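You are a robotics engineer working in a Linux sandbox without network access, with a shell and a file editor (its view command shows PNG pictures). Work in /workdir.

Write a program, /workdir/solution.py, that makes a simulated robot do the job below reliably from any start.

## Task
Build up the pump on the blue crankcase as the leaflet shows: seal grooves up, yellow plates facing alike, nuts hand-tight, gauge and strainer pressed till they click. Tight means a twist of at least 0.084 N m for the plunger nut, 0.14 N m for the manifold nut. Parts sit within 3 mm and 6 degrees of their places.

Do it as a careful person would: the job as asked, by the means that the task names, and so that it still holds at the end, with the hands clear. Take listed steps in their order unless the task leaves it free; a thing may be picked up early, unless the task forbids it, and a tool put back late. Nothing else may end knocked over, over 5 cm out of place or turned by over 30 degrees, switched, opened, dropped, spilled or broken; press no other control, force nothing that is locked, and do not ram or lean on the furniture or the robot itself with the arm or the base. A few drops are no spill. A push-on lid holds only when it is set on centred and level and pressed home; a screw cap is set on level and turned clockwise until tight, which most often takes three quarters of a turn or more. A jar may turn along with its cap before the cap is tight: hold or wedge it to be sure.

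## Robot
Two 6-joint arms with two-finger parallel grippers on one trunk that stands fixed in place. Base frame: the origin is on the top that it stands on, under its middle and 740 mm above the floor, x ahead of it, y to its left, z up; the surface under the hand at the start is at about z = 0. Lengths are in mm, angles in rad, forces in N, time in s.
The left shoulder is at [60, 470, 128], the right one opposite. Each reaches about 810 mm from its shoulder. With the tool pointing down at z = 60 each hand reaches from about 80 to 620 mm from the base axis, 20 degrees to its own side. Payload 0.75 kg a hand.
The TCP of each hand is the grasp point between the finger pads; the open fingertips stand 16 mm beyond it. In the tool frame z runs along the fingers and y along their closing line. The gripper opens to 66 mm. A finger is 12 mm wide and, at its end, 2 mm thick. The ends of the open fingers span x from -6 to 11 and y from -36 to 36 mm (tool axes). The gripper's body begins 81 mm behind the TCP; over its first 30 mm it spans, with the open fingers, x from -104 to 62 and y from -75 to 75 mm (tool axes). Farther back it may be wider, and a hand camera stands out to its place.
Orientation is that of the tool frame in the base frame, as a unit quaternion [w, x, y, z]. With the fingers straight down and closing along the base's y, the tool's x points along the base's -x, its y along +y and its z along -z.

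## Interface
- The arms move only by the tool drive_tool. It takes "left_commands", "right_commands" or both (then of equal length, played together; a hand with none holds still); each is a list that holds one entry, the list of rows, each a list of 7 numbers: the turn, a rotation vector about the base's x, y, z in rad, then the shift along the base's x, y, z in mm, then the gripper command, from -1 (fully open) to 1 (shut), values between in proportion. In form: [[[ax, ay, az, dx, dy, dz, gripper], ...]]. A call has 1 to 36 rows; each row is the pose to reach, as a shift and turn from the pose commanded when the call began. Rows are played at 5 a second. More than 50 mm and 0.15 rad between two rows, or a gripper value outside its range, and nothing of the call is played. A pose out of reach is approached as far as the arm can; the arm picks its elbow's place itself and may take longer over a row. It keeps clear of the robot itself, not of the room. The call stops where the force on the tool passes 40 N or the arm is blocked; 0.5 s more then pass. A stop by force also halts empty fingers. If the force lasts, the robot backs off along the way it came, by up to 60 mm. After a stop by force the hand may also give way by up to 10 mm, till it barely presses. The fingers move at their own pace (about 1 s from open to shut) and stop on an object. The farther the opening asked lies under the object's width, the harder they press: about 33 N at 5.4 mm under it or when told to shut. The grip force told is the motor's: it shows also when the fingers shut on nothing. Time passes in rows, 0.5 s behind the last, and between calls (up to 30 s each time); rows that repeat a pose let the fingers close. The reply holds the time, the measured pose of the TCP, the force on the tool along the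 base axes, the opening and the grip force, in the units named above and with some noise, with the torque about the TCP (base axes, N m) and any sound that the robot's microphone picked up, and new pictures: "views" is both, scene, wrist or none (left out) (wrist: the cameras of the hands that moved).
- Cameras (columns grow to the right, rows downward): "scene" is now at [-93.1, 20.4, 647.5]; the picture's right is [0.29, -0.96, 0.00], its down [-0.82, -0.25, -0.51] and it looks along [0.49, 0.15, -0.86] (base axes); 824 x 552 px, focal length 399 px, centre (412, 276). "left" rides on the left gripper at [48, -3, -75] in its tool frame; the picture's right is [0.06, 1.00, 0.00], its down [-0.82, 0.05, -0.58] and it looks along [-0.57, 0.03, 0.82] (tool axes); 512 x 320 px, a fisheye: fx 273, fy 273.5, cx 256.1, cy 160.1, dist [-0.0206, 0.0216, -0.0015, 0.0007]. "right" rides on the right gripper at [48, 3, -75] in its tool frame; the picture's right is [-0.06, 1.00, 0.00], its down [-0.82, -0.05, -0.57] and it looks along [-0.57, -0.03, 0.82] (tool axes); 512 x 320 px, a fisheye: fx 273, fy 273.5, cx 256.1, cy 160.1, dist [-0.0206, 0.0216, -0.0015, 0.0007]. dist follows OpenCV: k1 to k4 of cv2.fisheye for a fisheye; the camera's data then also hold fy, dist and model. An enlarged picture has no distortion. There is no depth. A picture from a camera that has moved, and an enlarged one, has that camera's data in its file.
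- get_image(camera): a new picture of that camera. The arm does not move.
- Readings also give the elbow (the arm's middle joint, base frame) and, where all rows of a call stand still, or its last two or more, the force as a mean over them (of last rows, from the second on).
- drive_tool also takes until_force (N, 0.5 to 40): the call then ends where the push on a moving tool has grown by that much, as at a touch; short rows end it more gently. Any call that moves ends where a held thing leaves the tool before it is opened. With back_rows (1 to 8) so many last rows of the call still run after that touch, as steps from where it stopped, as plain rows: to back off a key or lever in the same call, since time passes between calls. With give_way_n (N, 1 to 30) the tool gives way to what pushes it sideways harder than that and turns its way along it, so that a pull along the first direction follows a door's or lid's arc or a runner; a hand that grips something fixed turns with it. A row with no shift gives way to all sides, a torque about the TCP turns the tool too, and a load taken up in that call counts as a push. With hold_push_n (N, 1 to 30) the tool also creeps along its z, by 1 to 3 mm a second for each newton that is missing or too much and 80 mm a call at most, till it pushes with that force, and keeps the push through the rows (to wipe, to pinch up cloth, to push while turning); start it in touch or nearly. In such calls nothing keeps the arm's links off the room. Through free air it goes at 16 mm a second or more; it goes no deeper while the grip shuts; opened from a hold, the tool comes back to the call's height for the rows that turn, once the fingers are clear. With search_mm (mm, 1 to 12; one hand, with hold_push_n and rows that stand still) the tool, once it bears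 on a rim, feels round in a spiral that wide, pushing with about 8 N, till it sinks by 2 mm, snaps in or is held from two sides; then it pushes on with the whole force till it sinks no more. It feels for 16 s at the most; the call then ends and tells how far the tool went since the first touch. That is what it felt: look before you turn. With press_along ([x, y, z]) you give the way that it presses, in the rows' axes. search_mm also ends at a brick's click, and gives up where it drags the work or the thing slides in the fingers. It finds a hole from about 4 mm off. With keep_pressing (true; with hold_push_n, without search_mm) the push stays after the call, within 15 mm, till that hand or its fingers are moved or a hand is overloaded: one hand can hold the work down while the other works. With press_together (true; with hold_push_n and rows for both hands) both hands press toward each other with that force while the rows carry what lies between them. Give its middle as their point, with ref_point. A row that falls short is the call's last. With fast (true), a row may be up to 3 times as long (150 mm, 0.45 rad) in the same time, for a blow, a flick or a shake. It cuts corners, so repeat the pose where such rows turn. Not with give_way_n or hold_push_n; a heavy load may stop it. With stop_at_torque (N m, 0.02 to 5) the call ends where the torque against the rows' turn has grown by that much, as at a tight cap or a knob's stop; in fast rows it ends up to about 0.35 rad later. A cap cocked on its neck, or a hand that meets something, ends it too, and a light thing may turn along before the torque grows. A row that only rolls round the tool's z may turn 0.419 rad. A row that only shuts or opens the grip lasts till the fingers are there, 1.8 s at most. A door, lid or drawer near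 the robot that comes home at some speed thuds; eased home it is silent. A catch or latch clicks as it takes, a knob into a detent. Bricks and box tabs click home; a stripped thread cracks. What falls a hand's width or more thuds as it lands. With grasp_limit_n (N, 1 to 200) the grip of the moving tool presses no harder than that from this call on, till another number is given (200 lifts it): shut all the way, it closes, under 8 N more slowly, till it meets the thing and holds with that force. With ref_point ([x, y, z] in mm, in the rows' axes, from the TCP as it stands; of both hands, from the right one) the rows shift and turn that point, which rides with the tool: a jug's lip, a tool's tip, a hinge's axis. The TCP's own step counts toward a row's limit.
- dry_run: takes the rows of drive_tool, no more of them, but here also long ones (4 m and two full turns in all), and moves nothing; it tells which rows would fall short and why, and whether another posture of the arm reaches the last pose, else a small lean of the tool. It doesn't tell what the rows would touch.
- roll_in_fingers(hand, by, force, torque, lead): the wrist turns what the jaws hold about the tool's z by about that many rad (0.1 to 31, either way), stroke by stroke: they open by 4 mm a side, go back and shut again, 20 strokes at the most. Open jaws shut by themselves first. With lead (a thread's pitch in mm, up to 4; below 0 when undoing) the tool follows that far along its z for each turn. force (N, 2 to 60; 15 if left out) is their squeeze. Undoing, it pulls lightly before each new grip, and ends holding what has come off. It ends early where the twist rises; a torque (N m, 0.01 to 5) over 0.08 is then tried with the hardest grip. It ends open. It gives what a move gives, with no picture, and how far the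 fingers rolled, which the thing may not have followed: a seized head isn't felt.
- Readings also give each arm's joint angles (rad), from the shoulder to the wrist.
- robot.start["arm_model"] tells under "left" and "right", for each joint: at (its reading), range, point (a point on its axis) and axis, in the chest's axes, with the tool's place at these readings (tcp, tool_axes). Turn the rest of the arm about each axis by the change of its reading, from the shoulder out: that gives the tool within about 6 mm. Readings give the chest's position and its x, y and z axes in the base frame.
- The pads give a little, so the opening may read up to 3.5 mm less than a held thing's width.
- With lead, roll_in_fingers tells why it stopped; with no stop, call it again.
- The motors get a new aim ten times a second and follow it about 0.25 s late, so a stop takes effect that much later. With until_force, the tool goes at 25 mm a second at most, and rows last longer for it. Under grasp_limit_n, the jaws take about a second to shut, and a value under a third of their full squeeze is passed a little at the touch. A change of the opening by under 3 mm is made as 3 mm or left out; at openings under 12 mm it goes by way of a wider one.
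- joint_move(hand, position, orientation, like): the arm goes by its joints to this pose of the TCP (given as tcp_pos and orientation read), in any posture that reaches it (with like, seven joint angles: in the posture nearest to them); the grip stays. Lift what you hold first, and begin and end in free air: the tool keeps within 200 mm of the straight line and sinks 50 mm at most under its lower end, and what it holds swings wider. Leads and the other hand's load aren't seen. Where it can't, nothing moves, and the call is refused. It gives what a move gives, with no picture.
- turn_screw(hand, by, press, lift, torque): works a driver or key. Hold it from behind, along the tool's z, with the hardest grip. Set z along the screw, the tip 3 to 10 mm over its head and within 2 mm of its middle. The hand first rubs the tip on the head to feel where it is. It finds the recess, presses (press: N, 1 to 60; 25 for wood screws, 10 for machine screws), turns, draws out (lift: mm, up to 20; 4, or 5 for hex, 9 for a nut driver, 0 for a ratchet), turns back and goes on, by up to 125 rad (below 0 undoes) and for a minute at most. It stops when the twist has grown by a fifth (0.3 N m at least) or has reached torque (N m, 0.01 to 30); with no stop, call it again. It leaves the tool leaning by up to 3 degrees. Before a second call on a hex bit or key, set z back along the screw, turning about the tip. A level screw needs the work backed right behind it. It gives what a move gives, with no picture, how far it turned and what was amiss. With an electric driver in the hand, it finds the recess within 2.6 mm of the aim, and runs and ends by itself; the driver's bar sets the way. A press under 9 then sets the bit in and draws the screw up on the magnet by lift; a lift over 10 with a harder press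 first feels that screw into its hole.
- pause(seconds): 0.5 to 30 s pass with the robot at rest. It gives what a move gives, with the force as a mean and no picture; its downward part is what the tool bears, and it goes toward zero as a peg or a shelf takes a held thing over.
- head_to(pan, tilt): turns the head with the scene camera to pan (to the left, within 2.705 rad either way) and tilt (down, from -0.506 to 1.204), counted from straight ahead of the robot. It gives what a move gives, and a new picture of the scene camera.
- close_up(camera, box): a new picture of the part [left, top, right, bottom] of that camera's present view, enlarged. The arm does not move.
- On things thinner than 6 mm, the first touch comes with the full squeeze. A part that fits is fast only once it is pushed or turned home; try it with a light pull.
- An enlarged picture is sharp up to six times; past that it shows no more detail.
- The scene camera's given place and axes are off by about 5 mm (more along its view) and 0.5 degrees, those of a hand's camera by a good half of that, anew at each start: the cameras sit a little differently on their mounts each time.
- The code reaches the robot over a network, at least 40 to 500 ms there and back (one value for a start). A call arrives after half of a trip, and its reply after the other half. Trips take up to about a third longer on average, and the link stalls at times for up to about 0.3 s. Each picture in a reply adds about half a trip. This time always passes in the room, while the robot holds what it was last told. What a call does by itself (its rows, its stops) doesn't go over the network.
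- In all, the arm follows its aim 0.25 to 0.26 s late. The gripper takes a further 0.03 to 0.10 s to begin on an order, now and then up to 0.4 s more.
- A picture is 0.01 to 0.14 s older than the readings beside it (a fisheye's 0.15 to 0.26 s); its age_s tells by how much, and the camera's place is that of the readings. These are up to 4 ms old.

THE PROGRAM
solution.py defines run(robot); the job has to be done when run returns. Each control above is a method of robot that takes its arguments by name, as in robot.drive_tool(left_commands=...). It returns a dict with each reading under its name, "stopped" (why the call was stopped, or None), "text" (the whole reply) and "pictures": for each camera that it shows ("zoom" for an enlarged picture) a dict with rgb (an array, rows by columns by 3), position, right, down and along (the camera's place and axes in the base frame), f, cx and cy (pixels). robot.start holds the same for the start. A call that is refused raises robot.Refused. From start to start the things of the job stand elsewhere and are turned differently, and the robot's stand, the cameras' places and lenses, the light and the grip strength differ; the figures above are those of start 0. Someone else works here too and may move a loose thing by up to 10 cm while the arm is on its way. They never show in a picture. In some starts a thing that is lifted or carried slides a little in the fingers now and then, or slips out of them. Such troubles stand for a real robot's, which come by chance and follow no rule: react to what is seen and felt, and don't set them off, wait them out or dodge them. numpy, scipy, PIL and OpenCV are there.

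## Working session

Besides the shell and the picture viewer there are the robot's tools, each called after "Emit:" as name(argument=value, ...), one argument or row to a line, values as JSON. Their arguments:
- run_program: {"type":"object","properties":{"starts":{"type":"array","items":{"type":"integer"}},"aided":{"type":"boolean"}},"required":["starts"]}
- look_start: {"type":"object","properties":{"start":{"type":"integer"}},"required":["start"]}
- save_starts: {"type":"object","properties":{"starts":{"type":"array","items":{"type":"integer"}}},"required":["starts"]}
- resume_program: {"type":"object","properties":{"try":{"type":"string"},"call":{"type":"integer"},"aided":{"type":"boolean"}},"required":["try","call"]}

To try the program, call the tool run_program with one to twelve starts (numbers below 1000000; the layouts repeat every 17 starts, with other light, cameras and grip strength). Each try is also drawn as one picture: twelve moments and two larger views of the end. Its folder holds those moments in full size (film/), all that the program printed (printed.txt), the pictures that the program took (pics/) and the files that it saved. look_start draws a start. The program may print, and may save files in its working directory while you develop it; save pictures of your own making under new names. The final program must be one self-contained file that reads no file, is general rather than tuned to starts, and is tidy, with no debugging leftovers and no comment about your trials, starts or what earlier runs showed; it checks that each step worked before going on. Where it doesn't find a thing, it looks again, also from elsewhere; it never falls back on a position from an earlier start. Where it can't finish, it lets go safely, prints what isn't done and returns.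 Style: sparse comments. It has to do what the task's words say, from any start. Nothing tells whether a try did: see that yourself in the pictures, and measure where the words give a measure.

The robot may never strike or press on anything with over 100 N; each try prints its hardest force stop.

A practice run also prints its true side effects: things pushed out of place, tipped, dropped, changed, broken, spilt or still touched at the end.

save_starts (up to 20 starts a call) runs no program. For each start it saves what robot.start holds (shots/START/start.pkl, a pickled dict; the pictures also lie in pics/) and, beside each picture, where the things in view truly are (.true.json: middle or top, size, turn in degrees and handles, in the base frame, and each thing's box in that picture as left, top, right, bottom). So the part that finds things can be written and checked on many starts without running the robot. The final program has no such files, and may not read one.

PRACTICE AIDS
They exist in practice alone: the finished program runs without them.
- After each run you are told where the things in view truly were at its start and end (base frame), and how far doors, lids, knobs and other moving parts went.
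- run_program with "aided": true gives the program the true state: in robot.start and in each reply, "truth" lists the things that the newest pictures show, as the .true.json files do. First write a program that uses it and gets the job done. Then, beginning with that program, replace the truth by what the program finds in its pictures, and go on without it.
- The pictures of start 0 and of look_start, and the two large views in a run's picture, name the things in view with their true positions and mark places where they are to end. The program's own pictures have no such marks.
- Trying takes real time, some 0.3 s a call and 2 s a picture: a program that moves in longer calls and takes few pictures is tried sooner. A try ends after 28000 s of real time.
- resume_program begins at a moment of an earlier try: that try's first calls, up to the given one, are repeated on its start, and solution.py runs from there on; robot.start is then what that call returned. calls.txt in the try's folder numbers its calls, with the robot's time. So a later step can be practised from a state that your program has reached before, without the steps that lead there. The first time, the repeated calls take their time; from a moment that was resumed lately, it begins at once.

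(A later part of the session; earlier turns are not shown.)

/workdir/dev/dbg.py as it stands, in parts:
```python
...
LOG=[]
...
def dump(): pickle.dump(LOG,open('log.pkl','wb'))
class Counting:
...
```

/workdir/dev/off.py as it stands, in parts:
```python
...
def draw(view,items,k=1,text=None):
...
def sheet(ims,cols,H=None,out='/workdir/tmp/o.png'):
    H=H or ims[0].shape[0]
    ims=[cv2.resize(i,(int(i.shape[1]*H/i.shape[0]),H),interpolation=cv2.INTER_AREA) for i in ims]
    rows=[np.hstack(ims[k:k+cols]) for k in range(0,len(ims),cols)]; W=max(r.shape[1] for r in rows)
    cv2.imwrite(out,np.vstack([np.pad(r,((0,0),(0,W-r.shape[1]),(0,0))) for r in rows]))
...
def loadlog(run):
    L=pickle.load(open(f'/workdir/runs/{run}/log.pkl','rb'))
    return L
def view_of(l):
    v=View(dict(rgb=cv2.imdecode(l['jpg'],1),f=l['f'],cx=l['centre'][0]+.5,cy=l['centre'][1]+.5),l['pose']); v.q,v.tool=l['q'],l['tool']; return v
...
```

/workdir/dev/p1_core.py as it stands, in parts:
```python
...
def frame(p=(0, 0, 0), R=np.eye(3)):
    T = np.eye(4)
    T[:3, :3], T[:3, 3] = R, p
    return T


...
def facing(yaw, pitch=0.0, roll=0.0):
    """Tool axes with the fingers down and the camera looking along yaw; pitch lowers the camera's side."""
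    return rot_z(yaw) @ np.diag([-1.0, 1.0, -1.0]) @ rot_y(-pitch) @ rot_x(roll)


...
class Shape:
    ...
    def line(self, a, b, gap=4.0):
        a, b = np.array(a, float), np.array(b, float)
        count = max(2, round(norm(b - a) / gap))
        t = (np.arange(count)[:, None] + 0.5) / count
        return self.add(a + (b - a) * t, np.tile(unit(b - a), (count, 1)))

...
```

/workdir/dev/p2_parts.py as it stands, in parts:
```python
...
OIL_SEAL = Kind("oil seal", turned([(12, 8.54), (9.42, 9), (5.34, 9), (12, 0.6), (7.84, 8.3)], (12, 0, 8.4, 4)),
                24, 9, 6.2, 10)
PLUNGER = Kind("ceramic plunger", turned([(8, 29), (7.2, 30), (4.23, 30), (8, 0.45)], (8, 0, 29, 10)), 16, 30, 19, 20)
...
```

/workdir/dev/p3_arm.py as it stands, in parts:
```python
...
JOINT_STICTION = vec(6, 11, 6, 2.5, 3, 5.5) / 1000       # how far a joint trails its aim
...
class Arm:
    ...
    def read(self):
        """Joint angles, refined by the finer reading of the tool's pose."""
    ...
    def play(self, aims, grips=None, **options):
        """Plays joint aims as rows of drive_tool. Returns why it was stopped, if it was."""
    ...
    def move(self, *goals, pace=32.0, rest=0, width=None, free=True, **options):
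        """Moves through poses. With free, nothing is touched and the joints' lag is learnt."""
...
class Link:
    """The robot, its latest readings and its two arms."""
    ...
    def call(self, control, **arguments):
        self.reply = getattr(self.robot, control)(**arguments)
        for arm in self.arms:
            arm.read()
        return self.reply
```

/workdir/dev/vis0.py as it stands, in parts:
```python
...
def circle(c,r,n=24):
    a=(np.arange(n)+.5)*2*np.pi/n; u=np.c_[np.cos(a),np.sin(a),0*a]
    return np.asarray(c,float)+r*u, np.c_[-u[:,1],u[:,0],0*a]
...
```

```bash
cd /workdir && cat dev/p4_bench.py dev/p5_job.py
```

```text
# ---------------------------------------------------------------- the bench

def robot_shape():
    shape = Shape().post(54, 0, 12).post(47, 0, 62)
    for x in (0, -20, -40, -60, -80):
        shape.post(24, 0, 400, (x, 0))
    for y in (-470, 470):
        shape.post(112, 0, 24, (60, y)).post(72, 0, 170, (60, y)).block((-150, y - 55, 0), (0, y + 55, 80))
    return shape


def solids(shape, pose):
    """For each solid of a shape, the corners of its foot and of its top."""
    circle = np.c_[np.cos(np.arange(16) * np.pi / 8), np.sin(np.arange(16) * np.pi / 8)]
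    outlines = [(circle * r + (x, y), z0, z1) for x, y, r, z0, z1, _ in shape.posts]
    outlines += [(np.array([(a[0], b[1]) for a in (low, high) for b in (low, high)]), low[2], high[2])
                 for low, high in shape.blocks]
    return [carry(pose, [(x, y, z) for x, y in outline for z in (z0, z1)]) for outline, z0, z1 in outlines]


class Relief:
    """The height of what stands on each cell of the table."""
    LOW, SIZE, CELL, LAYER, CEILING = vec(-160, -800), (470, 800), 2.0, 4.0, 244.0

    def __init__(self, heights):
        self.heights, self.distances = heights, {}

    @classmethod
    def cells(cls, points):
        return np.round((points[..., :2] - cls.LOW) / cls.CELL).astype(np.int32)

    def plus(self, things):
        """With these shapes, each at its pose, standing on it too."""
        heights = self.heights.copy()
        for corners in sorted((c for shape, pose in things for c in solids(shape, pose)), key=lambda c: c[:, 2].max()):
            cv2.fillConvexPoly(heights, cv2.convexHull(self.cells(corners)), float(corners[:, 2].max()))
        return Relief(np.maximum(heights, self.heights))

    def clearance(self, points):
        """The least level distance from these points to anything that stands higher than they are."""
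        columns, rows = np.clip(self.cells(points), 0, np.array(self.SIZE) - 1).T
        layers = np.clip(points[:, 2] / self.LAYER, 0, self.CEILING / self.LAYER).astype(int)
        least = np.inf
        for layer in np.unique(layers):
            if layer not in self.distances:
                free = (self.heights <= layer * self.LAYER).astype(np.uint8)
                level = cv2.distanceTransform(free, cv2.DIST_L2, 5) - cv2.distanceTransform(1 - free, cv2.DIST_L2, 3)
                self.distances[layer] = np.clip(level * self.CELL - 1, -100, 100).astype(np.int8)
            chosen = layers == layer
            least = min(least, self.distances[layer][rows[chosen], columns[chosen]].min())
        return float(least)

    def room(self, arm, T, width, headroom=0.0, load=None):
        """The clearance of the hand, the forearm and the load at this pose."""
        fingers = finger_points(width) if load is None else np.vstack([finger_points(width), load])
        q = arm.joints(T)
        back = -rot_z(arm.sign * q[0]) @ rot_y(q[1] + q[2])[:, 2]
        forearm = carry(T, (0, 0, -HAND)) + np.arange(0, 150, 15)[:, None] * back - 35 * UP
        return self.clearance(np.vstack([carry(T, fingers), carry(T, HAND_POINTS) - 6 * UP, forearm]) - headroom * UP)


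class Bench:
    """What the head camera knows of the table, in a frame in which the crankcase stands level at z = 0."""

    def __init__(self, link):
        self.link = link
        self.correction = np.eye(4)
        self.wide = self.pump = None

    def overview(self):
        picture = self.link.robot.get_image(camera="scene")["pictures"]["scene"]
        self.wide = View(picture, self.correction @ picture_pose(picture))
        return self.wide

    def zoom(self, point, scale):
        """An enlarged head picture round the point, with about this many pixels to the mm."""
        size = vec(*self.wide.rgb.shape[1::-1])
        half = size / 2 * np.clip(self.wide.f / (scale * norm(point - self.wide.eye)), 1 / 6, 1)
        middle = np.clip(self.wide.project(point), half, size - half)
        box = [int(v) for v in np.r_[middle - half, middle + half]]
        picture = self.link.robot.close_up(camera="scene", box=box)["pictures"]["zoom"]
        return View(picture, self.correction @ picture_pose(picture))

    def find_crankcase(self):
        for pan in (0.12, 0.6, -0.4):
            self.link.call("head_to", pan=pan, tilt=1.0)
            view, shape = self.overview(), crankcase_shape()
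            blue = view.from_above(blueness(view.image), (100, -500), (110, 250), 40, 4) > 0.02
            blue = cv2.blur(blue.astype(np.float32), (12, 40))
            row, column = np.unravel_index(blue.argmax(), blue.shape)
            guess = vec(130 + 4 * column, -500 + 4 * row, 0)
            view, spread = self.zoom(guess + 60 * UP, 2.2), (8, 8, 5, 0.007, 0.007, 0.1)
            for yaws in (np.arange(-0.2, 0.21, 0.1), np.arange(-1.6, 1.6, 0.08)):
                fits = [view.fit(shape, view.search(shape, frame(guess, rot_z(yaw)), 60), spread, reaches=(12, 8, 5, 3, 2))
                        for yaw in yaws]
                best = max(fits, key=lambda fit: fit.count)
                if best.share > 0.55:
                    return self.level(view, best.pose)
        raise Trouble("the crankcase was not found")

    def level(self, view, pose):
        self.correction = frame(view.eye, turn_onto(pose[:3, 2], UP)) @ frame(-view.eye)
        self.correction = shifted(self.correction, -UP * (self.correction @ pose)[2, 3])
        self.pump = self.correction @ pose
        self.overview()

    def map_strangers(self, things):
        """A relief of all but these things: each cell as high as the head camera's outlines allow."""
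        view = self.overview()
        table = np.zeros_like(view.open)
        corners = carry(self.pump, [(x, y, 0) for x in (-220, 200) for y in (-280, 280)])
        cv2.fillConvexPoly(table, cv2.convexHull(view.project(corners).astype(np.int32)), 1)
        tints = view.tints(table)
        taken = unlike_wood(tints).astype(np.uint8)
        count, labels, boxes, _ = cv2.connectedComponentsWithStats((tints[..., 1] > 0.075).astype(np.uint8))
        for label in range(1, count):
            length = np.hypot(*boxes[label, 2:4])
            if length > 0.2 * view.f and boxes[label, 4] < 0.035 * view.f * length:
                taken[cv2.dilate((labels == label).astype(np.uint8), np.ones((3, 3))) > 0] = 0
        _, labels, boxes, _ = cv2.connectedComponentsWithStats(1 - cv2.morphologyEx(taken, cv2.MORPH_CLOSE, np.ones((3, 3))))
        taken = ((labels == 0) | (boxes[labels, 4] < 60)).astype(np.uint8)
        for shape, pose in things:
            for corners in solids(shape, pose):
                view.cover(corners, margin=2)
        taken *= view.open > 0
        standing, heights = 1, 0
        for z in np.arange(0, Relief.CEILING - 4, 4.0):
            standing = standing & view.from_above(taken, Relief.LOW, Relief.SIZE, z, Relief.CELL)
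            heights = heights + np.float32(4) * standing
        return Relief(heights)


# ---------------------------------------------------------------- getting about

# Tool yaw from the arm's bearing, pitch and roll of the views that calibrate an arm.
CALIBRATION_VIEWS = ((0, 0.1, 0), (1.5, 0, 0), (2.6, -0.2, 0), (0.7, 0.3, 0.3), (-0.7, 0.3, -0.3), (-1.5, 0, 0),
                     (0, -0.25, 0), (0, 0.5, 0))
FREE_SIGHT = unit(vec(-0.25, 0, 1))   # in the tool's axes, the middle of what the fingers leave of the picture


class Workshop:
    """Moves the arms about the bench, clear of what stands on it."""

    def __init__(self, robot):
        self.link = Link(robot)
        self.arms = self.link.arms
        self.bench = Bench(self.link)
        self.strangers = None
        self.parts, self.filled = [], []
        self.calibrated, self.parked = set(), set()

    def pump_shape(self):
        shape = crankcase_shape()
        for seat in self.filled:
            shape.join(seat.kind.shape, (0, seat.y, seat.z), edges=seat.kind is MANIFOLD)
        return shape

    def things(self, without=None):
        origin = np.mean([arm.errors[16:] * (1, 1, 0) for arm in self.arms if arm in self.calibrated] or [0 * UP], axis=0)
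        loose = [(part.shape, part.pose) for part in self.parts if part is not without]
        return [(robot_shape(), frame(origin)), (self.pump_shape(), self.bench.pump)] + loose

    def relief(self, without=None):
        return self.strangers.plus(self.things(without))

    def route(self, arm, goal, width, load):
        """Up, across and down, at the least height that clears everything."""
        relief, start = self.relief(), arm.tool()
        best, most = None, -np.inf
        for height in np.r_[np.arange(max(start[2, 3], goal[2, 3]), 320, 20), 320]:
            above = [arm.leant(frame((T[0, 3], T[1, 3], height), T[:3, :3]), 0.0) for T in (start, goal)]
            if any(T is None for T in above):
                continue
            spare = np.inf
            for q in [arm.joints(above[0])] + arm.path(*above, 20):
                T = arm.tool(q)
                from_end = min(norm(T[:2, 3] - end[:2, 3]) for end in (start, goal))
                reachable = np.all(q > JOINT_LOW - 0.02) and np.all(q < JOINT_HIGH + 0.02)
                room = relief.room(arm, T, width, min(14, 3 + from_end / 2), load) if reachable else -100
                spare = min(spare, room - min(15, 2 + from_end / 4))
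            if spare > most:
                best, most = above, spare
            if spare >= 0:
                break
        if most < -14:
            raise Trouble("no clear way for the arm")
        return [T for T, end in zip(best, (start, goal)) if norm(T[:3, 3] - end[:3, 3]) > 1] + [goal]

    def travel(self, arm, goal, width=None, load=None, rest=0):
        for other in self.arms:
            if other is not arm:
                self.park(other)
        self.parked.discard(arm)
        stopped = arm.move(*self.route(arm, goal, max(arm.width, width or 0), load), rest=rest)
        if width is not None and abs(arm.width - width) > 1.5:
            arm.jaws(width)
        return stopped

    def park(self, arm):
        if arm not in self.parked:
            goal = frame(arm.shoulder + (200, 0, 172), facing(0))
            arm.move(*(self.route(arm, goal, arm.width, None) if self.strangers else [goal]))
            self.parked.add(arm)

    def calibrate(self, arm):
        if arm in self.calibrated:
            return
        middle = carry(self.bench.pump, (0, 0, DECK))
        way, good = arm.bearing(middle), 0
        for yaw, pitch, roll in CALIBRATION_VIEWS:
            for lean in np.arange(0, 1.2, 0.1):
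                R = turn(-lean * rot_z(way)[:, 1]) @ facing(way + yaw, pitch, roll)
                sight = R @ FREE_SIGHT
                T = frame(middle - 200 * sight - R @ arm.mount[:3, 3], R)
                T = shifted(T, -sight * max(0, (200 if good else 240) - T[2, 3]) / max(0.3, -sight[2]))
                if arm.reaches(T, 0.06):
                    self.travel(arm, T, WIDEST, rest=2)
                    view = arm.look(middle, 125)
                    arm.learn_mount(view)
                    good += self.sight_pump(arm, view, 50) is not None
                    break
        if good < 4:
            raise Trouble(f"the {arm.name} hand's camera did not find the crankcase")
        self.calibrated.add(arm)

    def sight_pump(self, arm, view, radius):
        """Finds the pump in a hand's picture, learns from it, and tells where it stands for that arm."""
        view.pose, view.tool = arm.camera(view.q), arm.tool(view.q)
        arm.mask_fingers(view)
        turns = (0, 0.04, -0.04, 0.08, -0.08, 0.12, -0.12)
        fit = view.locate(self.pump_shape(), self.bench.pump, radius, (10, 10, 10, 0.1, 0.1, 0.1), turns, 0.8)
        keep("pump", view, fit=fit.pose, share=fit.share, arm=arm.name, width=arm.width)  #DBG
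        if fit.share < 0.72:
            return None
        seen = inv(view.pose) @ fit.pose
        arm.learn(lambda errors: inv(arm.camera(view.q, errors)) @ self.bench.pump, seen, fit.information,
                  (0.3, 0.3, 0.3, 0.003, 0.003, 0.003))
        return arm.camera(view.q) @ seen

    def survey(self):
        for arm in self.arms:
            self.park(arm)
        self.bench.find_crankcase()
        self.strangers = self.bench.map_strangers(self.things())


# ---------------------------------------------------------------- handling

PAD = vec(3.5, 0, TIP - 3)   # the point of the pads that bears on a part
GAP = 5.5                    # between each open finger and the part


def grip_frame(kind, spin, lean):
    """The tool's pose in the frame of the part it grips."""
    return frame((0, 0, kind.hold), facing(spin, lean)) @ frame(-PAD)


def corners_of(kind):
    return np.vstack(solids(kind.shape, np.eye(4)))


class Plan:
    def __init__(self, arm, grip, merit):
        self.arm, self.grip, self.merit = arm, grip, merit


class Handler(Workshop):
    """Picks parts up and puts them down."""

    def rate(self, arm, T, relief, width, rise, headroom=0.0):
        """How good a pose is to work at, coming from rise above it."""
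        if not (arm.reaches(T, 0.07) and arm.reaches(shifted(T, rise * UP), 0.03)):
            return -np.inf
        q, room = arm.joints(T), relief.room(arm, T, width, headroom)
        strain = 12 * max(0, 0.9 - q[2]) + 3 * max(0, abs(q[5]) - 2.2)
        return min(room, 6) + 0.2 * np.clip(room, 0, 14) - strain if room > 0 else -np.inf

    def best_grasp(self, arm, part, lean, relief):
        kind = part.kind
        spins = np.arange(kind.flats or 24) * 2 * np.pi / (kind.flats or 24) + (kind is MANIFOLD) * np.pi / 2
        best = Plan(arm, None, -np.inf)
        for spin in spins:
            grip = grip_frame(kind, spin, lean)
            merit = self.rate(arm, part.pose @ grip, relief, kind.width + 2 * GAP, 45)
            if merit > best.merit:
                best = Plan(arm, grip, merit)
        return best

    def best_turn(self, arm, seat, grip, relief):
        """The part's pose in its seat that suits the hand best."""
        best, most = None, -np.inf
        for spin in [0] if seat.kind is MANIFOLD else np.arange(24) * np.pi / 12:
            pose = frame((0, seat.y, seat.z), rot_z(spin))
            T = self.bench.pump @ pose @ grip
            merit = self.rate(arm, T, relief, seat.kind.width + 8, seat.entry - seat.z + 12, -6)
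            if merit > most:
                best, most = pose, merit
        return best, most

    def see(self, arm, part, radius):
        """Measures a part on the table with the hand's camera."""
        kind = part.kind
        view = arm.look(part.middle, radius + (100 if kind is MANIFOLD else 0.7 * max(kind.width, kind.height)))
        arm.mask_fingers(view)
        turns = {0: (0,), 2: (0, 0.04, -0.04), 6: (0, 0.26, -0.26, 0.52)}[kind.flats]
        spread = (3, 3, 2.5, 0.002, 0.002, 0.2)
        fit = view.locate(kind.shape, part.pose, radius, spread, turns, 0.9, UP)
        keep("see", view, fit=fit.pose, share=fit.share, kind=kind.name, arm=arm.name, width=arm.width)  #DBG
        say("  see", kind.name, fit.pose[:3, 3], "moved", fit.pose[:3, 3] - part.pose[:3, 3], fit.share)  #DBG
        return fit

    def in_hand(self, arm, kind, held):
        """Measures the held part; its pose in the tool's frame."""
        pose = arm.tool() @ held
        view = arm.look(carry(pose, (0, 0, kind.height / 2)), 100 if kind is MANIFOLD else 8 + 0.6 * max(kind.width, kind.height))
        arm.mask_fingers(view)
        fit = view.locate(kind.shape, view.tool @ held, 5, (1.5, 1.5, 1.5, 0.03, 0.03, 0.03), plane=pose[:3, 2])
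        keep("held", view, fit=fit.pose, share=fit.share, kind=kind.name, arm=arm.name, width=arm.width, held=held)  #DBG
        found = inv(view.tool) @ fit.pose
        say("  held", found[:3, 3], "change", found[:3, 3] - held[:3, 3], "axis", np.degrees(found[:2, 2]), fit.share, arm.width)  #DBG
        return found

    def pick(self, part, plan):
        arm, kind = plan.arm, part.kind
        rise = (kind.height - kind.hold + 28) * UP
        self.travel(arm, shifted(part.pose @ plan.grip, rise), min(WIDEST, kind.width + 2 * GAP), rest=2)
        for radius in (22, 6):
            part.pose = self.see(arm, part, radius).pose
            goal = frame(part.pose[:3, 3], rot_z(yaw_of(part.pose))) @ plan.grip
            if radius > 6:
                arm.move(shifted(goal, rise - 10 * UP), pace=8, rest=2)
        arm.move(shifted(goal, (kind.height - kind.hold + 6) * UP), pace=6)
        arm.settle(shifted(goal, (kind.height - kind.hold + 6) * UP), 1.2, 3)
        arm.move(goal, pace=3)
        ok = arm.settle(goal, 0.7, 0.6)
        held = inv(arm.tool()) @ part.pose
        say("  grasp", ok, arm.tool()[:3, 3] - goal[:3, 3], self.link.reply["time"])  #DBG
        arm.jaws(0, 2, grasp_limit_n=kind.squeeze)
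        say("  shut", arm.width, arm.reading("gripper_force"), arm.tool()[:3, 3] - goal[:3, 3])  #DBG
        self.parts.remove(part)
        arm.move(shifted(goal, rise), pace=8, rest=2)
        return self.in_hand(arm, kind, shifted(held, (0, -held[1, 3], 0)))
```

```bash
cd /workdir && cat dev/dbg.py dev/x3.py dev/off.py dev/build.py dev/x1.py tmp/mk.py; cat runs/014_start0/say.txt | head -150
```

```text
import pickle
np.set_printoptions(precision=2, suppress=True, linewidth=200)
LOG=[]
def say(*a):
    with open('say.txt','a') as f: print(*[round(x,3) if isinstance(x,float) else x for x in a],file=f)
def keep(tag,view,**kw):
    LOG.append(dict(tag=tag,jpg=cv2.imencode('.png',view.rgb)[1],f=view.f,centre=view.centre,pose=view.pose,q=getattr(view,'q',None),tool=getattr(view,'tool',None),**kw))
def dump(): pickle.dump(LOG,open('log.pkl','wb'))
class Counting:
    def __init__(s,robot): s._r=robot; s.start=robot.start; s.n=0
    def __getattr__(s,k):
        if k.startswith('__'): raise AttributeError(k)
        f=getattr(s._r,k)
        if k=='Refused': return f
        def g(**kw):
            s.n+=1; r=f(**kw)
            if r.get('stopped'): say('  STOPPED',s.n,k,r['stopped'])
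            if 'sound' in r.get('text','') or 'click' in r.get('text',''): say('  SOUND',s.n,[l for l in r['text'].split('\n') if 'sound' in l or 'click' in l])
            return r
        return g
def checkpoint(job,name):
    r=job.link.robot; job.link.robot=None
    import sys,types
    class P(pickle.Pickler):
        def persistent_id(s,o):
            if isinstance(o,Kind): return 'K'+o.name
            if isinstance(o,type) and globals().get(o.__name__) is o: return 'C'+o.__name__
        def reducer_override(s,o):
            if not isinstance(o,(type,Kind)) and globals().get(type(o).__name__) is type(o): return (object.__new__,(type(o),),o.__dict__)
            return NotImplemented
    cal,par=job.calibrated,job.parked
    with open(f'ck_{name}.pkl','wb') as f: P(f).dump((r.n,job))
    job.link.robot=r; say('CHECKPOINT',name,'call',r.n,'t',job.link.reply['time'])
def restore(robot,path):
    class U(pickle.Unpickler):
        def persistent_load(s,i): return globals()[i[1:]] if i[0]=='C' else [k for k in globals().values() if isinstance(k,Kind) and k.name==i[1:]][0]
    n,job=U(open(path,'rb')).load(); robot.n=n; job.link.robot=robot
    for p in job.parts: p.shape=p.kind.shape
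    return job
def shot(job,tag,point=None,scale=3):
    v=job.bench.zoom(carry(job.bench.pump,(0,0,110)) if point is None else point,scale); keep('shot',v,name=tag)

def run(robot):
    try: go(Counting(robot))
    finally: dump()
def put(w,seat,part):
    kind=seat.kind; rel=w.relief(part); c=[]
    for arm in w.arms:
        for lean in (0,.2,-.2):
            p=w.best_grasp(arm,part,lean,rel)
            if p.grip is None: continue
            pose,m=w.best_turn(arm,seat,p.grip,rel); c.append((p.merit+m-15*abs(lean),p,pose,lean))
    m,plan,pose,lean=max(c,key=lambda x:x[0]); arm=plan.arm; say(kind.name,seat.y,arm.name,m,lean,'t',w.link.reply['time']); w.calibrate(arm)
    held=w.pick(part,plan)
    at=lambda pump,z: pump@shifted(pose,(z-seat.z)*UP)@inv(held)
    w.travel(arm,at(w.bench.pump,seat.entry+10),load=carry(held,corners_of(kind)),rest=2)
    held=w.in_hand(arm,kind,held)
    view=arm.look(carry(arm.tool(),(15,0,60)),120)
    for cs in solids(kind.shape,view.tool@held): view.cover(cs)
    pump=w.sight_pump(arm,view,8); say('  pump',nudge_of(inv(w.bench.pump)@pump)*[1,1,1,57,57,57],LOG[-1]['share'])
    foot=held[:3,3]; rep=lambda tag: say('  ',tag,carry(inv(pump)@arm.tool(),foot)-[0,seat.y,0],arm.reading('wrist_force'),arm.width,w.link.reply['time'])
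    ok=arm.settle(at(pump,seat.entry+3),.3,1,foot); rep(f'above {ok}')
    arm.move(at(pump,seat.entry-6),pace=2,free=False); rep('entered')
    arm.move(at(pump,seat.z+8),pace=4,free=False); rep('near')
    arm.move(at(pump,seat.z-3),pace=2,free=False); rep('down')
    return arm,held,pump,at,rep
def leave(w,seat,arm,pump,at):
    arm.move(arm.tool(),pace=3,free=False); arm.jaws(seat.kind.width+7,2)
    arm.move(shifted(arm.tool(),UP*(max(seat.entry,ROD_TOP)+10-seat.z)),pace=8,rest=2); w.filled.append(seat)
    P=carry(pump,(0,seat.y,seat.z)); v=arm.look(P+UP*seat.kind.height/2,35); arm.mask_fingers(v); f=v.locate(seat.kind.shape,frame(P),5,(1,1,4,.01,.01,.3))
    keep('seated',v,fit=f.pose,kind=seat.kind.name); say('  seated',carry(inv(pump),f.pose[:3,3]),f.share)
def go(robot):
    w=Handler(robot); w.survey(); L,R=w.arms
    K={k.name:k for k in (OIL_SEAL,PLUNGER,PLUNGER_NUT,HOUSING,WATER_SEAL,MANIFOLD)}
    for t in robot.start['truth']:
        x,y,_=t['centre']; p=vec(x+8-.012*y,y+5+.012*x,-1.5); k=K[t['name']]
        w.parts.append(Part(k,frame(p,rot_z(np.radians(t['yaw']-(90 if k is MANIFOLD else 0))))))
    w.parts+=[Part(GAUGE,frame((200,196,-1.5))),Part(CAP_NUT,frame((264,-119,-1.5))),Part(STRAINER,frame((136,157,9.5),rot_x(np.pi/2)))]
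    w.strangers=w.bench.map_strangers(w.things()); w.calibrate(L); checkpoint(w,'cal')
    near=lambda k,x,y: min((p for p in w.parts if p.kind is k),key=lambda p:norm(p.pose[:2,3]-(x,y)))
    for seat,part in ((Seat(OIL_SEAL,0,DECK-5,ROD_TOP),near(OIL_SEAL,114,195)),(Seat(OIL_SEAL,42,DECK-5,ROD_TOP),near(OIL_SEAL,363,287)),(Seat(PLUNGER,0,DECK,ROD_TOP),near(PLUNGER,278,363))):
        arm,held,pump,at,rep=put(w,seat,part); leave(w,seat,arm,pump,at)
    checkpoint(w,'plunger')
# offline helpers: exec this to get the solution's namespace
import os,pickle,json,glob,sys,time
for _f in ('p1_core','p2_parts','p3_arm','p4_bench','p5_job'):
    if os.path.exists(f'/workdir/dev/{_f}.py'): exec(compile(open(f'/workdir/dev/{_f}.py').read(),_f,'exec'))
np.set_printoptions(precision=2,suppress=True,linewidth=200)
def draw(view,items,k=1,text=None):
    im=cv2.resize(view.rgb[:,:,::-1],None,fx=k,fy=k,interpolation=cv2.INTER_CUBIC)
    for shape,pose,col in items:
        _,uv,_=view.trace(shape,pose)
        if not len(uv): continue
        for p,s in zip(uv,view.shows(uv)):
            if np.abs(p).max()<5000: cv2.circle(im,(int((p[0]+.5)*k*16-8),int((p[1]+.5)*k*16-8)),12,col if s else (128,128,128),-1,cv2.LINE_AA,4)
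    if text: cv2.putText(im,text,(3,14),0,.5,(0,255,255),1)
    return im
def sheet(ims,cols,H=None,out='/workdir/tmp/o.png'):
    H=H or ims[0].shape[0]
    ims=[cv2.resize(i,(int(i.shape[1]*H/i.shape[0]),H),interpolation=cv2.INTER_AREA) for i in ims]
    rows=[np.hstack(ims[k:k+cols]) for k in range(0,len(ims),cols)]; W=max(r.shape[1] for r in rows)
    cv2.imwrite(out,np.vstack([np.pad(r,((0,0),(0,W-r.shape[1]),(0,0))) for r in rows]))
def loadpic(f):
    p=json.load(open(f+'.json')); p['rgb']=cv2.imread(f+'.png')[:,:,::-1].copy(); return p
def loadlog(run):
    L=pickle.load(open(f'/workdir/runs/{run}/log.pkl','rb'))
    return L
def view_of(l):
    v=View(dict(rgb=cv2.imdecode(l['jpg'],1),f=l['f'],cx=l['centre'][0]+.5,cy=l['centre'][1]+.5),l['pose']); v.q,v.tool=l['q'],l['tool']; return v
class FakeRobot:
    def __init__(s,start=0): s.start=pickle.load(open(f'/workdir/shots/{start}/start.pkl','rb'))
def truth(s): return json.load(open(f'/workdir/shots/{s%17}/pics/000_scene.true.json'))['things']
def all_edges(shape,eye):
    h=shape.hides; shape.hides=lambda p,e,slack=.25: np.zeros(len(p),bool)
    P,T=shape.edges(eye); del shape.hides
    return P,T,~shape.hides(P,eye)
def bundle(make,G,items,free,rounds=(8,5,3,2,2),spread=(10,10,10,.1,.1,.1),quiet=False):
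    """items: list of [view,pose,(prior)]; refines the named entries of G"""
    G=dict(G); S=np.diag(1/np.array(spread,float)**2)
    for reach in rounds:
        base=make(G); vs=[make({**G,k:G[k]+1e-4}) for k in free]; A=np.eye(len(free))*.3; b=np.zeros(len(free)); shares=[]
        for it in items:
            view=it[0]; prior=it[2] if len(it)>2 else None
            f=view.fit(base,it[1],spread,prior=prior,reaches=(reach,)); it[1]=f.pose; shares.append(f.share)
            tc=inv(view.pose)@f.pose; eye=inv(tc)[:3,3]; P,T,seen=all_edges(base,eye); loc=carry(tc,P); uv=view.pixels(loc)
            al=view.pixels(carry(tc,P+.01*T))-uv; al/=np.linalg.norm(al,axis=1,keepdims=True)+1e-12; n=np.c_[-al[:,1],al[:,0]]
            off,st=view.nearest_edges(uv,n,reach); w=st*seen*view.shows(uv)/(1+(off/max(.6,reach/2.5))**2)
            pull=(np.c_[n,-(n*loc[:,:2]).sum(1)/loc[:,2]]*view.f/loc[:,2:])@tc[:3,:3]; Jp=np.c_[pull,np.cross(P,pull)]
            Jg=np.array([((lambda Q: Q-P if len(Q)==len(P) else 0*P)(all_edges(v,eye)[0])*pull).sum(1)/1e-4 for v in vs]).T
            Hpp=Jp.T@(Jp*w[:,None])+S; Hpg=Jp.T@(Jg*w[:,None]); K=np.linalg.solve(Hpp,Hpg).T
            gp=Jp.T@(w*off)+(S@nudge_of(inv(f.pose)@prior) if prior is not None else 0)
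            A+=Jg.T@(Jg*w[:,None])-K@Hpg; b+=Jg.T@(w*off)-K@gp
        d=np.linalg.solve(A,b)
        for k,x in zip(free,d): G[k]+=x
    if not quiet: print('share %.3f'%np.mean(shares),{k:(round(float(G[k]),2),round(float(s),2)) for k,s in zip(free,np.sqrt(np.diag(np.linalg.inv(A))))})
    return G
import sys,re
# usage: build.py [final] [extra files...]
args=sys.argv[1:]; final='final' in args; extra=[a for a in args if a!='final']
parts=['dev/p1_core.py','dev/p2_parts.py','dev/p3_arm.py']
import os
for f in ('dev/p4_bench.py','dev/p5_job.py'):
    if os.path.exists(f): parts.append(f)
src=''.join(open(f).read() for f in parts+extra)
if final: src=''.join(l for l in src.splitlines(True) if not l.rstrip().endswith('#DBG'))
compile(src,'solution.py','exec')
open('solution.py','w').write(src); print(len(src.splitlines()),'lines')

import pickle
np.set_printoptions(precision=2, suppress=True, linewidth=200)
LOG=[]
def say(*a): print(*a,file=open('say.txt','a'))
def keep(tag,view,**kw):
    LOG.append(dict(tag=tag,jpg=cv2.imencode('.png',view.rgb)[1],f=view.f,centre=view.centre,pose=view.pose,q=getattr(view,'q',None),tool=getattr(view,'tool',None),**kw))
def bearing(arm,point): return float(np.arctan2(*(point-arm.shoulder)[1::-1]))
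def park(arm):
    T=arm.tool(); goal=frame((260,-470*arm.sign,300),facing(0))
    arm.move(goal,width=WIDEST)
def calibrate(arm,bench):
    shape=crankcase_shape(); mid=carry(bench.pump,(0,0,DECK)); way=bearing(arm,mid)
    for k,(yaw,pitch,roll,far) in enumerate(((0,.1,0,240),(1.5,0,0,200),(2.6,-.2,0,200),(.7,.3,.3,200),(-.7,.3,-.3,200),(-1.5,0,0,200),(0,-.25,0,200),(0,.5,0,220))):
        for lean in np.arange(0,1.1,.1):
            R=turn(lean*vec(np.sin(way),-np.cos(way),0))@facing(way+yaw,pitch,roll)
            sight=R@unit(vec(-.25,0,1))
            eye=mid-sight*far; T=frame(eye-R@arm.mount[:3,3],R)
            T=shifted(T,-sight*max(0,195-T[2,3])/max(.3,-sight[2]))
            if arm.reaches(T,.06): break
        else: continue
        st=arm.move(T,rest=2)
        view=arm.look(mid,125); arm.mask_fingers(view)
        fit=view.locate(shape,bench.pump,50,(10,10,10,.1,.1,.1),(0,.04,-.04,.08,-.08,.12,-.12))
        d=nudge_of(inv(bench.pump)@fit.pose)
        say(arm.name,k,round(lean,1),st,'miss',(arm.tool()[:3,3]-T[:3,3]),'d',d[:3],np.degrees(d[3:]),round(fit.share,2),int(fit.count))
        keep('cal',view,arm=arm.name,fit=fit.pose,info=fit.information,share=fit.share,width=arm.width)
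        if fit.share>.5:
            arm.learn(lambda e: inv(arm.camera(view.q,e))@bench.pump, inv(view.pose)@fit.pose, fit.information,(.3,.3,.3,.003,.003,.003))
    say(np.degrees(arm.errors[:6]),arm.errors[6:10]*1000,arm.errors[10:13],np.degrees(arm.errors[13:16]),arm.errors[16:])
def run(robot):
    link=Link(robot); bench=Bench(link)
    for arm in link.arms: park(arm)
    bench.find_crankcase(); say(bench.pump[:3,3],yaw_of(bench.pump),nudge_of(bench.correction))
    keep('wide',bench.wide,pump=bench.pump)
    y0=bench.pump[1,3]
    for x,ys in ((90,(-300,0,300)),(270,(-320,0,320)),(480,(-320,0,320))):
        for y in ys: keep('tile',bench.zoom(vec(x,y0+y,0),1.9))
    for arm in link.arms:
        calibrate(arm,bench)
        for w in (24,):
            arm.jaws(w,3); v=arm.look(carry(arm.tool(),(0,0,5)),35); keep('fingers',v,arm=arm.name,width=arm.width,errors=arm.errors)
        for dy in (-60,60):
            P=carry(bench.pump,(95,dy,0))
            if (P[1]>0)!=(arm.name=='left'): continue
            for lean in np.arange(0,1,.1):
                sight=rot_x(lean*arm.sign)@-UP; R=turn_onto(-UP,sight)@facing(bearing(arm,P),.25)
                T=frame(P-sight*290-R@arm.mount[:3,3],R)
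                if arm.reaches(T,.05) and T[2,3]>180:
                    arm.move(T,rest=2,width=WIDEST); keep('behind',arm.look(P,115),arm=arm.name,width=arm.width); break
        park(arm)
    pickle.dump(LOG,open('log.pkl','wb'))
import sys, cv2, numpy as np
# usage: mk.py out cols height files...
out=sys.argv[1]; cols=int(sys.argv[2]); H=int(sys.argv[3]); fs=sys.argv[4:]
ims=[]
for f in fs:
    im=cv2.imread(f); s=H/im.shape[0]
    im=cv2.resize(im,None,fx=s,fy=s,interpolation=cv2.INTER_AREA if s<1 else cv2.INTER_CUBIC)
    cv2.putText(im,f.split('/')[-1][:-4],(3,12),0,0.45,(0,255,255),1)
    ims.append(im)
rows=[np.hstack([i[:H] for i in ims[k:k+cols]]) for k in range(0,len(ims),cols)]
W=max(r.shape[1] for r in rows)
cv2.imwrite(out,np.vstack([np.pad(r,((0,0),(0,W-r.shape[1]),(0,0))) for r in rows]))
CHECKPOINT cal call 24 t 51.3
oil seal 0 left 17.0 0 t 51.3
  see oil seal [121.94 205.55  -2.36] moved [ 2.28  4.18 -0.86] 0.87
  see oil seal [122.19 205.51  -2.3 ] moved [ 0.25 -0.04  0.06] 0.826
  grasp True [ 0.53  0.27 -0.45] 69.2
  shut 21.8 8.6 [ 1.02  0.54 -0.71]
  held [ 1.74  0.12 19.8 ] change [-1.26  0.12  1.04] axis [1.23 0.23] 0.417 21.8
  held [ 0.98 -0.02 21.08] change [-0.76 -0.14  1.29] axis [2.12 1.63] 0.435 21.8
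  pump [-0.05  0.1   0.11  0.01  0.15  0.07] 0.983
   above False [ -0.23   0.53 122.23] [4.0, -6.8, 1.6] 21.8 87.1
   entered [ -0.18  -0.42 113.82] [1.6, 0.1, 3.8] 21.8 88.7
   near [-0.37 -0.23 83.37] [0.2, -1.9, 5.2] 23.2 91.0
   down [-0.11 -1.41 75.91] [1.5, -2.0, 9.7] 23.2 92.7
  seated [-0.24  0.62 74.37] 0.537
oil seal 42 left 17.0 0 t 97.4
  see oil seal [371.11 295.38  -2.51] moved [ 3.56 -0.98 -1.01] 0.875
  see oil seal [371.28 295.23  -2.16] moved [ 0.17 -0.14  0.35] 0.773
  grasp True [ 0.08 -0.11 -0.49] 112.7
  shut 21.8 8.7 [-1.33  0.6  -2.05]
  held [ 0.49  0.35 18.95] change [-3.07  0.35  0.23] axis [2.15 0.17] 0.395 21.8
  held [-0.65  0.29 21.09] change [-1.14 -0.06  2.14] axis [2.58 0.3 ] 0.486 21.8
  pump [0.12 0.12 0.22 0.08 0.19 0.04] 0.992
   above False [ -1.13   1.74 121.62] [-4.2, 4.0, -3.6] 21.8 129.2
   entered [  2.41  -2.22 114.01] [0.4, -0.6, 4.7] 21.8 130.7
   near [ 0.64 -2.57 83.82] [0.0, 0.4, 3.0] 23.2 133.4
   down [ 0.81 -2.59 75.07] [-1.1, -3.5, 9.6] 23.2 135.4
  seated [-0.12 42.55 75.12] 0.556
ceramic plunger 0 left 16.2 0 t 139.7
  see ceramic plunger [286.48 372.28  -1.33] moved [4.83 0.94 0.17] 0.861
  see ceramic plunger [286.41 372.12  -1.05] moved [-0.07 -0.16  0.28] 0.803
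  grasp False [-2.18  0.63 -1.54] 158.3
  shut 15.1 19.6 [-3.49 -0.04 -2.95]
  held [ 3.92 -0.05 29.75] change [ 0.6  -0.05 -0.69] axis [-0.15  0.27] 0.767 15.1
  held [ 3.91 -0.05 29.81] change [-0.01 -0.    0.06] axis [-0.16  0.29] 0.849 15.1
  pump [-0.16  0.03 -0.2  -0.01  0.09  0.01] 0.978
   above False [ -0.44  -0.49 122.61] [0.6, 0.5, -5.1] 15.1 178.7
   entered [  1.05  -1.63 118.42] [1.5, -0.7, 10.4] 15.1 180.3
   near [ 0.07 -0.45 90.55] [-0.2, -0.5, 3.1] 15.1 182.4
   down [ 0.49 -0.36 81.26] [1.8, -0.7, 11.4] 15.1 184.4
  seated [-1.13 -0.51 82.28] 0.752
CHECKPOINT plunger call 122 t 189.1
```

View /workdir/start0/pics/000_scene.png

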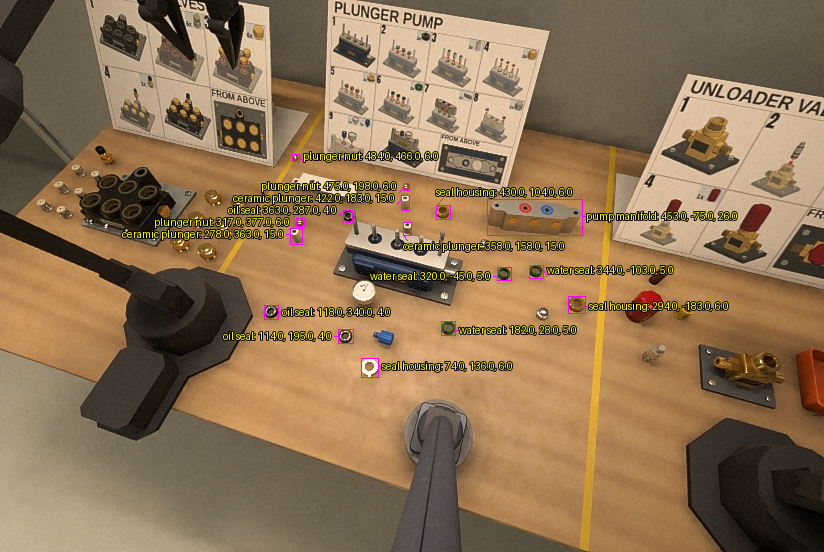

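```bash
cd /workdir && cat > tmp/a.py <<'EOF'
exec(open('dev/off.py').read())
L=loadlog('014_start0')
K={k.name:k for k in (OIL_SEAL,PLUNGER)}
ims=[]
for l in L:
    if l['tag'] in('held','seated'):
        v=view_of(l); ims.append(draw(v,[(K[l['kind']].shape,l['fit'],(0,255,0))],1,l['tag']))
sheet(ims,5,380)
EOF
python tmp/a.py
```

```text
(no output)
```

View /workdir/tmp/o.png

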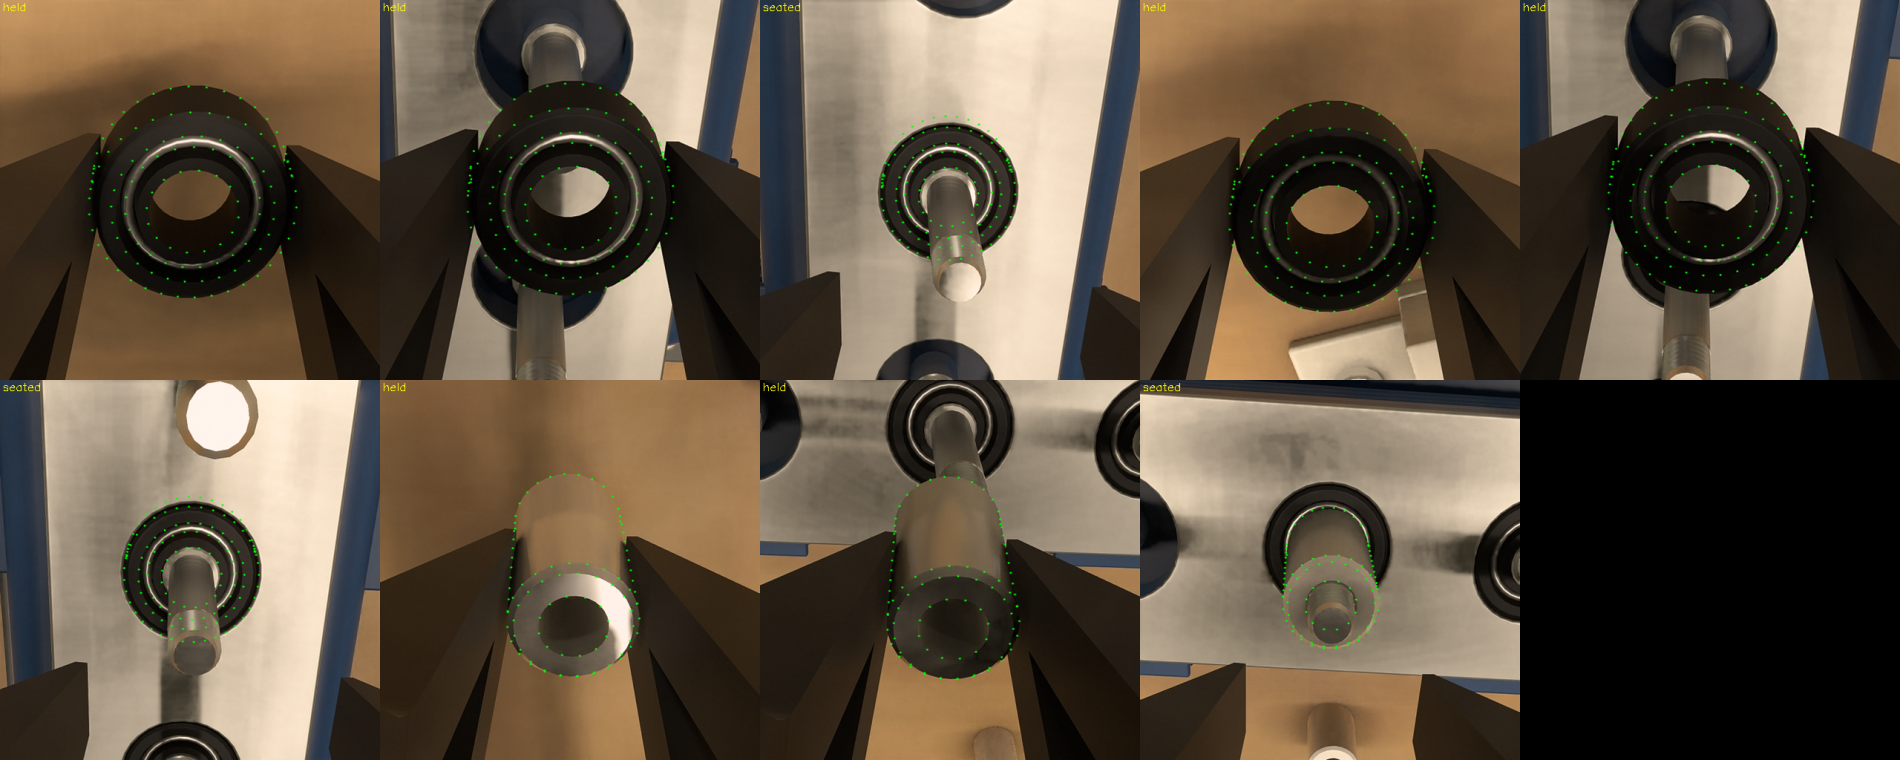

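```bash
cd /workdir && cat > dev/x4.py <<'EOF'

def run(robot):
    try: go(Counting(robot))
    finally: dump()
def go(robot):
    link=Link(robot); L,R=link.arms
    L.move(frame((275,200,200),facing(0)),rest=2)
    base=L.aim.copy(); 
    def rec(tag): LOG.append(dict(tag=tag,t=link.reply['time'],aim=L.aim.copy(),q=L.q.copy(),f=link.reply['left_wrist_force']))
    def to(d,rows=1,tag='step'):
        a=L.aim.copy(); L.play([a+(base+d-a)*(k+1)/rows for k in range(rows)]); rec(tag)
    def wait(n,s):
        for _ in range(n): link.call('pause',seconds=s); rec('pause')
    S=JOINT_STICTION
    for k in np.arange(0,3.01,.15): to(S*k)
    wait(6,1)
    for k in np.arange(3,-3.01,-.15): to(S*k)
    wait(6,1)
    for k in np.arange(-3,0.01,.15): to(S*k)
    to(S*-1); wait(6,1)
    for k in (2,-2,1.5,-1.5,1.2,-1.2,1,-1,.8,-.8,.5,-.5,0): to(S*k,2); wait(1,.5)
    wait(5,3)
EOF
python dev/build.py dev/dbg.py dev/x4.py
```

```text
1137 lines
```

Emit:
run_program(
  starts=[0,1],
)

```text
start 0: the program ran to its end; ended at 140 s after 134 calls; force stops 0; side effects: none; picture: runs/015_start0/film.png
truly, at the start (base frame, mm): oil seal middle [114.0, 195.0, 4.0], turned 106.0 degrees; ceramic plunger middle [358.0, 158.0, 15.0], turned -38.0 degrees; seal housing middle [74.0, 136.0, 6.0], turned 48.0 degrees; water seal middle [320.0, -45.0, 5.0], turned -178.0 degrees; oil seal middle [118.0, 340.0, 4.0], turned 164.0 degrees; ceramic plunger middle [278.0, 363.0, 15.0], turned -100.0 degrees; seal housing middle [430.0, 104.0, 6.0], turned -146.0 degrees; water seal middle [182.0, 28.0, 5.0], turned -80.0 degrees; oil seal middle [363.0, 287.0, 4.0], turned -81.0 degrees; ceramic plunger middle [422.0, 183.0, 15.0], turned 82.0 degrees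; seal housing middle [294.0, -183.0, 6.0], turned 66.0 degrees; water seal middle [344.0, -103.0, 5.0], turned -30.0 degrees; pump manifold middle [453.0, -75.0, 26.0], turned 100.0 degrees; plunger nut middle [475.0, 198.0, 6.0], turned 56.0 degrees; plunger nut middle [484.0, 466.0, 6.0], turned 72.0 degrees; plunger nut middle [317.0, 377.0, 6.0], turned -56.0 degrees
truly, at the end (base frame, mm): oil seal middle [114.0, 195.0, 4.0], turned 106.0 degrees; ceramic plunger middle [358.0, 158.0, 15.0], turned -38.0 degrees; seal housing middle [74.0, 136.0, 6.0], turned 48.0 degrees; water seal middle [320.0, -45.0, 5.0], turned -178.0 degrees; oil seal middle [118.0, 340.0, 4.0], turned 164.0 degrees; ceramic plunger middle [278.0, 363.0, 15.0], turned -100.0 degrees; seal housing middle [430.0, 104.0, 6.0], turned -146.0 degrees; water seal middle [182.0, 28.0, 5.0], turned -80.0 degrees; oil seal middle [363.0, 287.0, 4.0], turned -81.0 degrees; ceramic plunger middle [422.0, 183.0, 15.0], turned 82.0 degrees; seal housing middle [294.0, -183.0, 6.0], turned 66.0 degrees; water seal middle [344.0, -103.0, 5.0], turned -30.0 degrees; pump manifold middle [453.0, -75.0, 26.0], turned 100.0 degrees; plunger nut middle [475.0, 198.0, 6.0], turned 56.0 degrees; plunger nut middle [484.0, 466.0, 6.0], turned 72.0 degrees; plunger nut middle [317.0, 377.0, 6.0], turned -56.0 degrees

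start 1: the program ran to its end; ended at 149 s after 134 calls; force stops 0; side effects: none; picture: runs/015_start1/film.png
truly, at the start (base frame, mm): oil seal middle [374.0, 410.0, 4.0], turned -12.0 degrees; ceramic plunger middle [204.0, -42.0, 15.0], turned -174.0 degrees; seal housing middle [173.0, -210.0, 6.0], turned -137.0 degrees; water seal middle [154.0, -74.0, 5.0], turned 175.0 degrees; oil seal middle [407.0, 74.0, 4.0], turned -79.0 degrees; ceramic plunger middle [357.0, 183.0, 15.0], turned -65.0 degrees; seal housing middle [328.0, -107.0, 6.0], turned 48.0 degrees; water seal middle [326.0, -171.0, 5.0], turned -33.0 degrees; oil seal middle [174.0, 299.0, 4.0], turned -171.0 degrees; ceramic plunger middle [148.0, 42.0, 15.0], turned -174.0 degrees; seal housing middle [233.0, -222.0, 6.0], turned 49.0 degrees; water seal middle [391.0, -140.0, 5.0], turned 160.0 degrees; pump manifold middle [456.0, -106.0, 26.0], turned -91.0 degrees; plunger nut middle [408.0, -11.0, 6.0], turned 164.0 degrees; plunger nut middle [189.0, 55.0, 6.0], turned 78.0 degrees; plunger nut middle [133.0, 204.0, 6.0], turned -84.0 degrees
truly, at the end (base frame, mm): oil seal middle [374.0, 410.0, 4.0], turned -12.0 degrees; ceramic plunger middle [204.0, -42.0, 15.0], turned -174.0 degrees; seal housing middle [173.0, -210.0, 6.0], turned -137.0 degrees; water seal middle [154.0, -74.0, 5.0], turned 175.0 degrees; oil seal middle [407.0, 74.0, 4.0], turned -79.0 degrees; ceramic plunger middle [357.0, 183.0, 15.0], turned -65.0 degrees; seal housing middle [328.0, -107.0, 6.0], turned 48.0 degrees; water seal middle [326.0, -171.0, 5.0], turned -33.0 degrees; oil seal middle [174.0, 299.0, 4.0], turned -171.0 degrees; ceramic plunger middle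 [148.0, 42.0, 15.0], turned -174.0 degrees; seal housing middle [233.0, -222.0, 6.0], turned 49.0 degrees; water seal middle [391.0, -140.0, 5.0], turned 160.0 degrees; pump manifold middle [456.0, -106.0, 26.0], turned -91.0 degrees; plunger nut middle [408.0, -11.0, 6.0], turned 164.0 degrees; plunger nut middle [189.0, 55.0, 6.0], turned 78.0 degrees; plunger nut middle [133.0, 204.0, 6.0], turned -84.0 degrees
```

```bash
cd /workdir && cat > tmp/plot.py <<'EOF'
import numpy as np,cv2
def plot(series,W=900,H=200,title=''):
    im=np.full((H,W,3),255,np.uint8); X=np.concatenate([s[0] for s in series]); Y=np.concatenate([s[1] for s in series])
    x0,x1,y0,y1=X.min(),X.max(),Y.min(),Y.max()
    f=lambda x,y:(int(40+(x-x0)/(x1-x0+1e-9)*(W-50)),int(H-12-(y-y0)/(y1-y0+1e-9)*(H-24)))
    step=10**np.floor(np.log10((y1-y0)/2+1e-9)); step*=5 if (y1-y0)/step>12 else (2 if (y1-y0)/step>6 else 1)
    for y in np.arange(np.ceil(y0/step)*step,y1,step): cv2.line(im,f(x0,y),f(x1,y),(220,220,220)); cv2.putText(im,'%g'%round(y,3),(2,f(x0,y)[1]+3),0,.35,(0,0,0))
    for (x,y),c in zip(series,[(255,0,0),(0,0,255),(0,150,0),(0,0,0),(200,0,200)]):
        P=np.array([f(a,b) for a,b in zip(x,y)]); cv2.polylines(im,[P],False,c,1,cv2.LINE_AA)
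        for p in P: cv2.circle(im,tuple(int(v) for v in p),1,c,-1)
    cv2.putText(im,title,(50,12),0,.4,(0,0,0)); return im
EOF
cat > tmp/a.py <<'EOF'
exec(open('dev/off.py').read()); exec(open('tmp/plot.py').read())
ims=[]
Ls=[loadlog('015_start%d'%s) for s in (0,1)]
for j in range(6):
  for L in Ls:
    t=np.array([l['t'] for l in L]); A=np.array([l['aim'] for l in L])*1e3; Q=np.array([l['q'] for l in L])*1e3
    ims.append(plot([(t,A[:,j]-A[0,j]),(t,Q[:,j]-A[0,j]),(t,Q[:,j]-A[:,j])],title='j%d'%j))
sheet(ims,2)
EOF
python tmp/a.py
```

```text
(no output)
```

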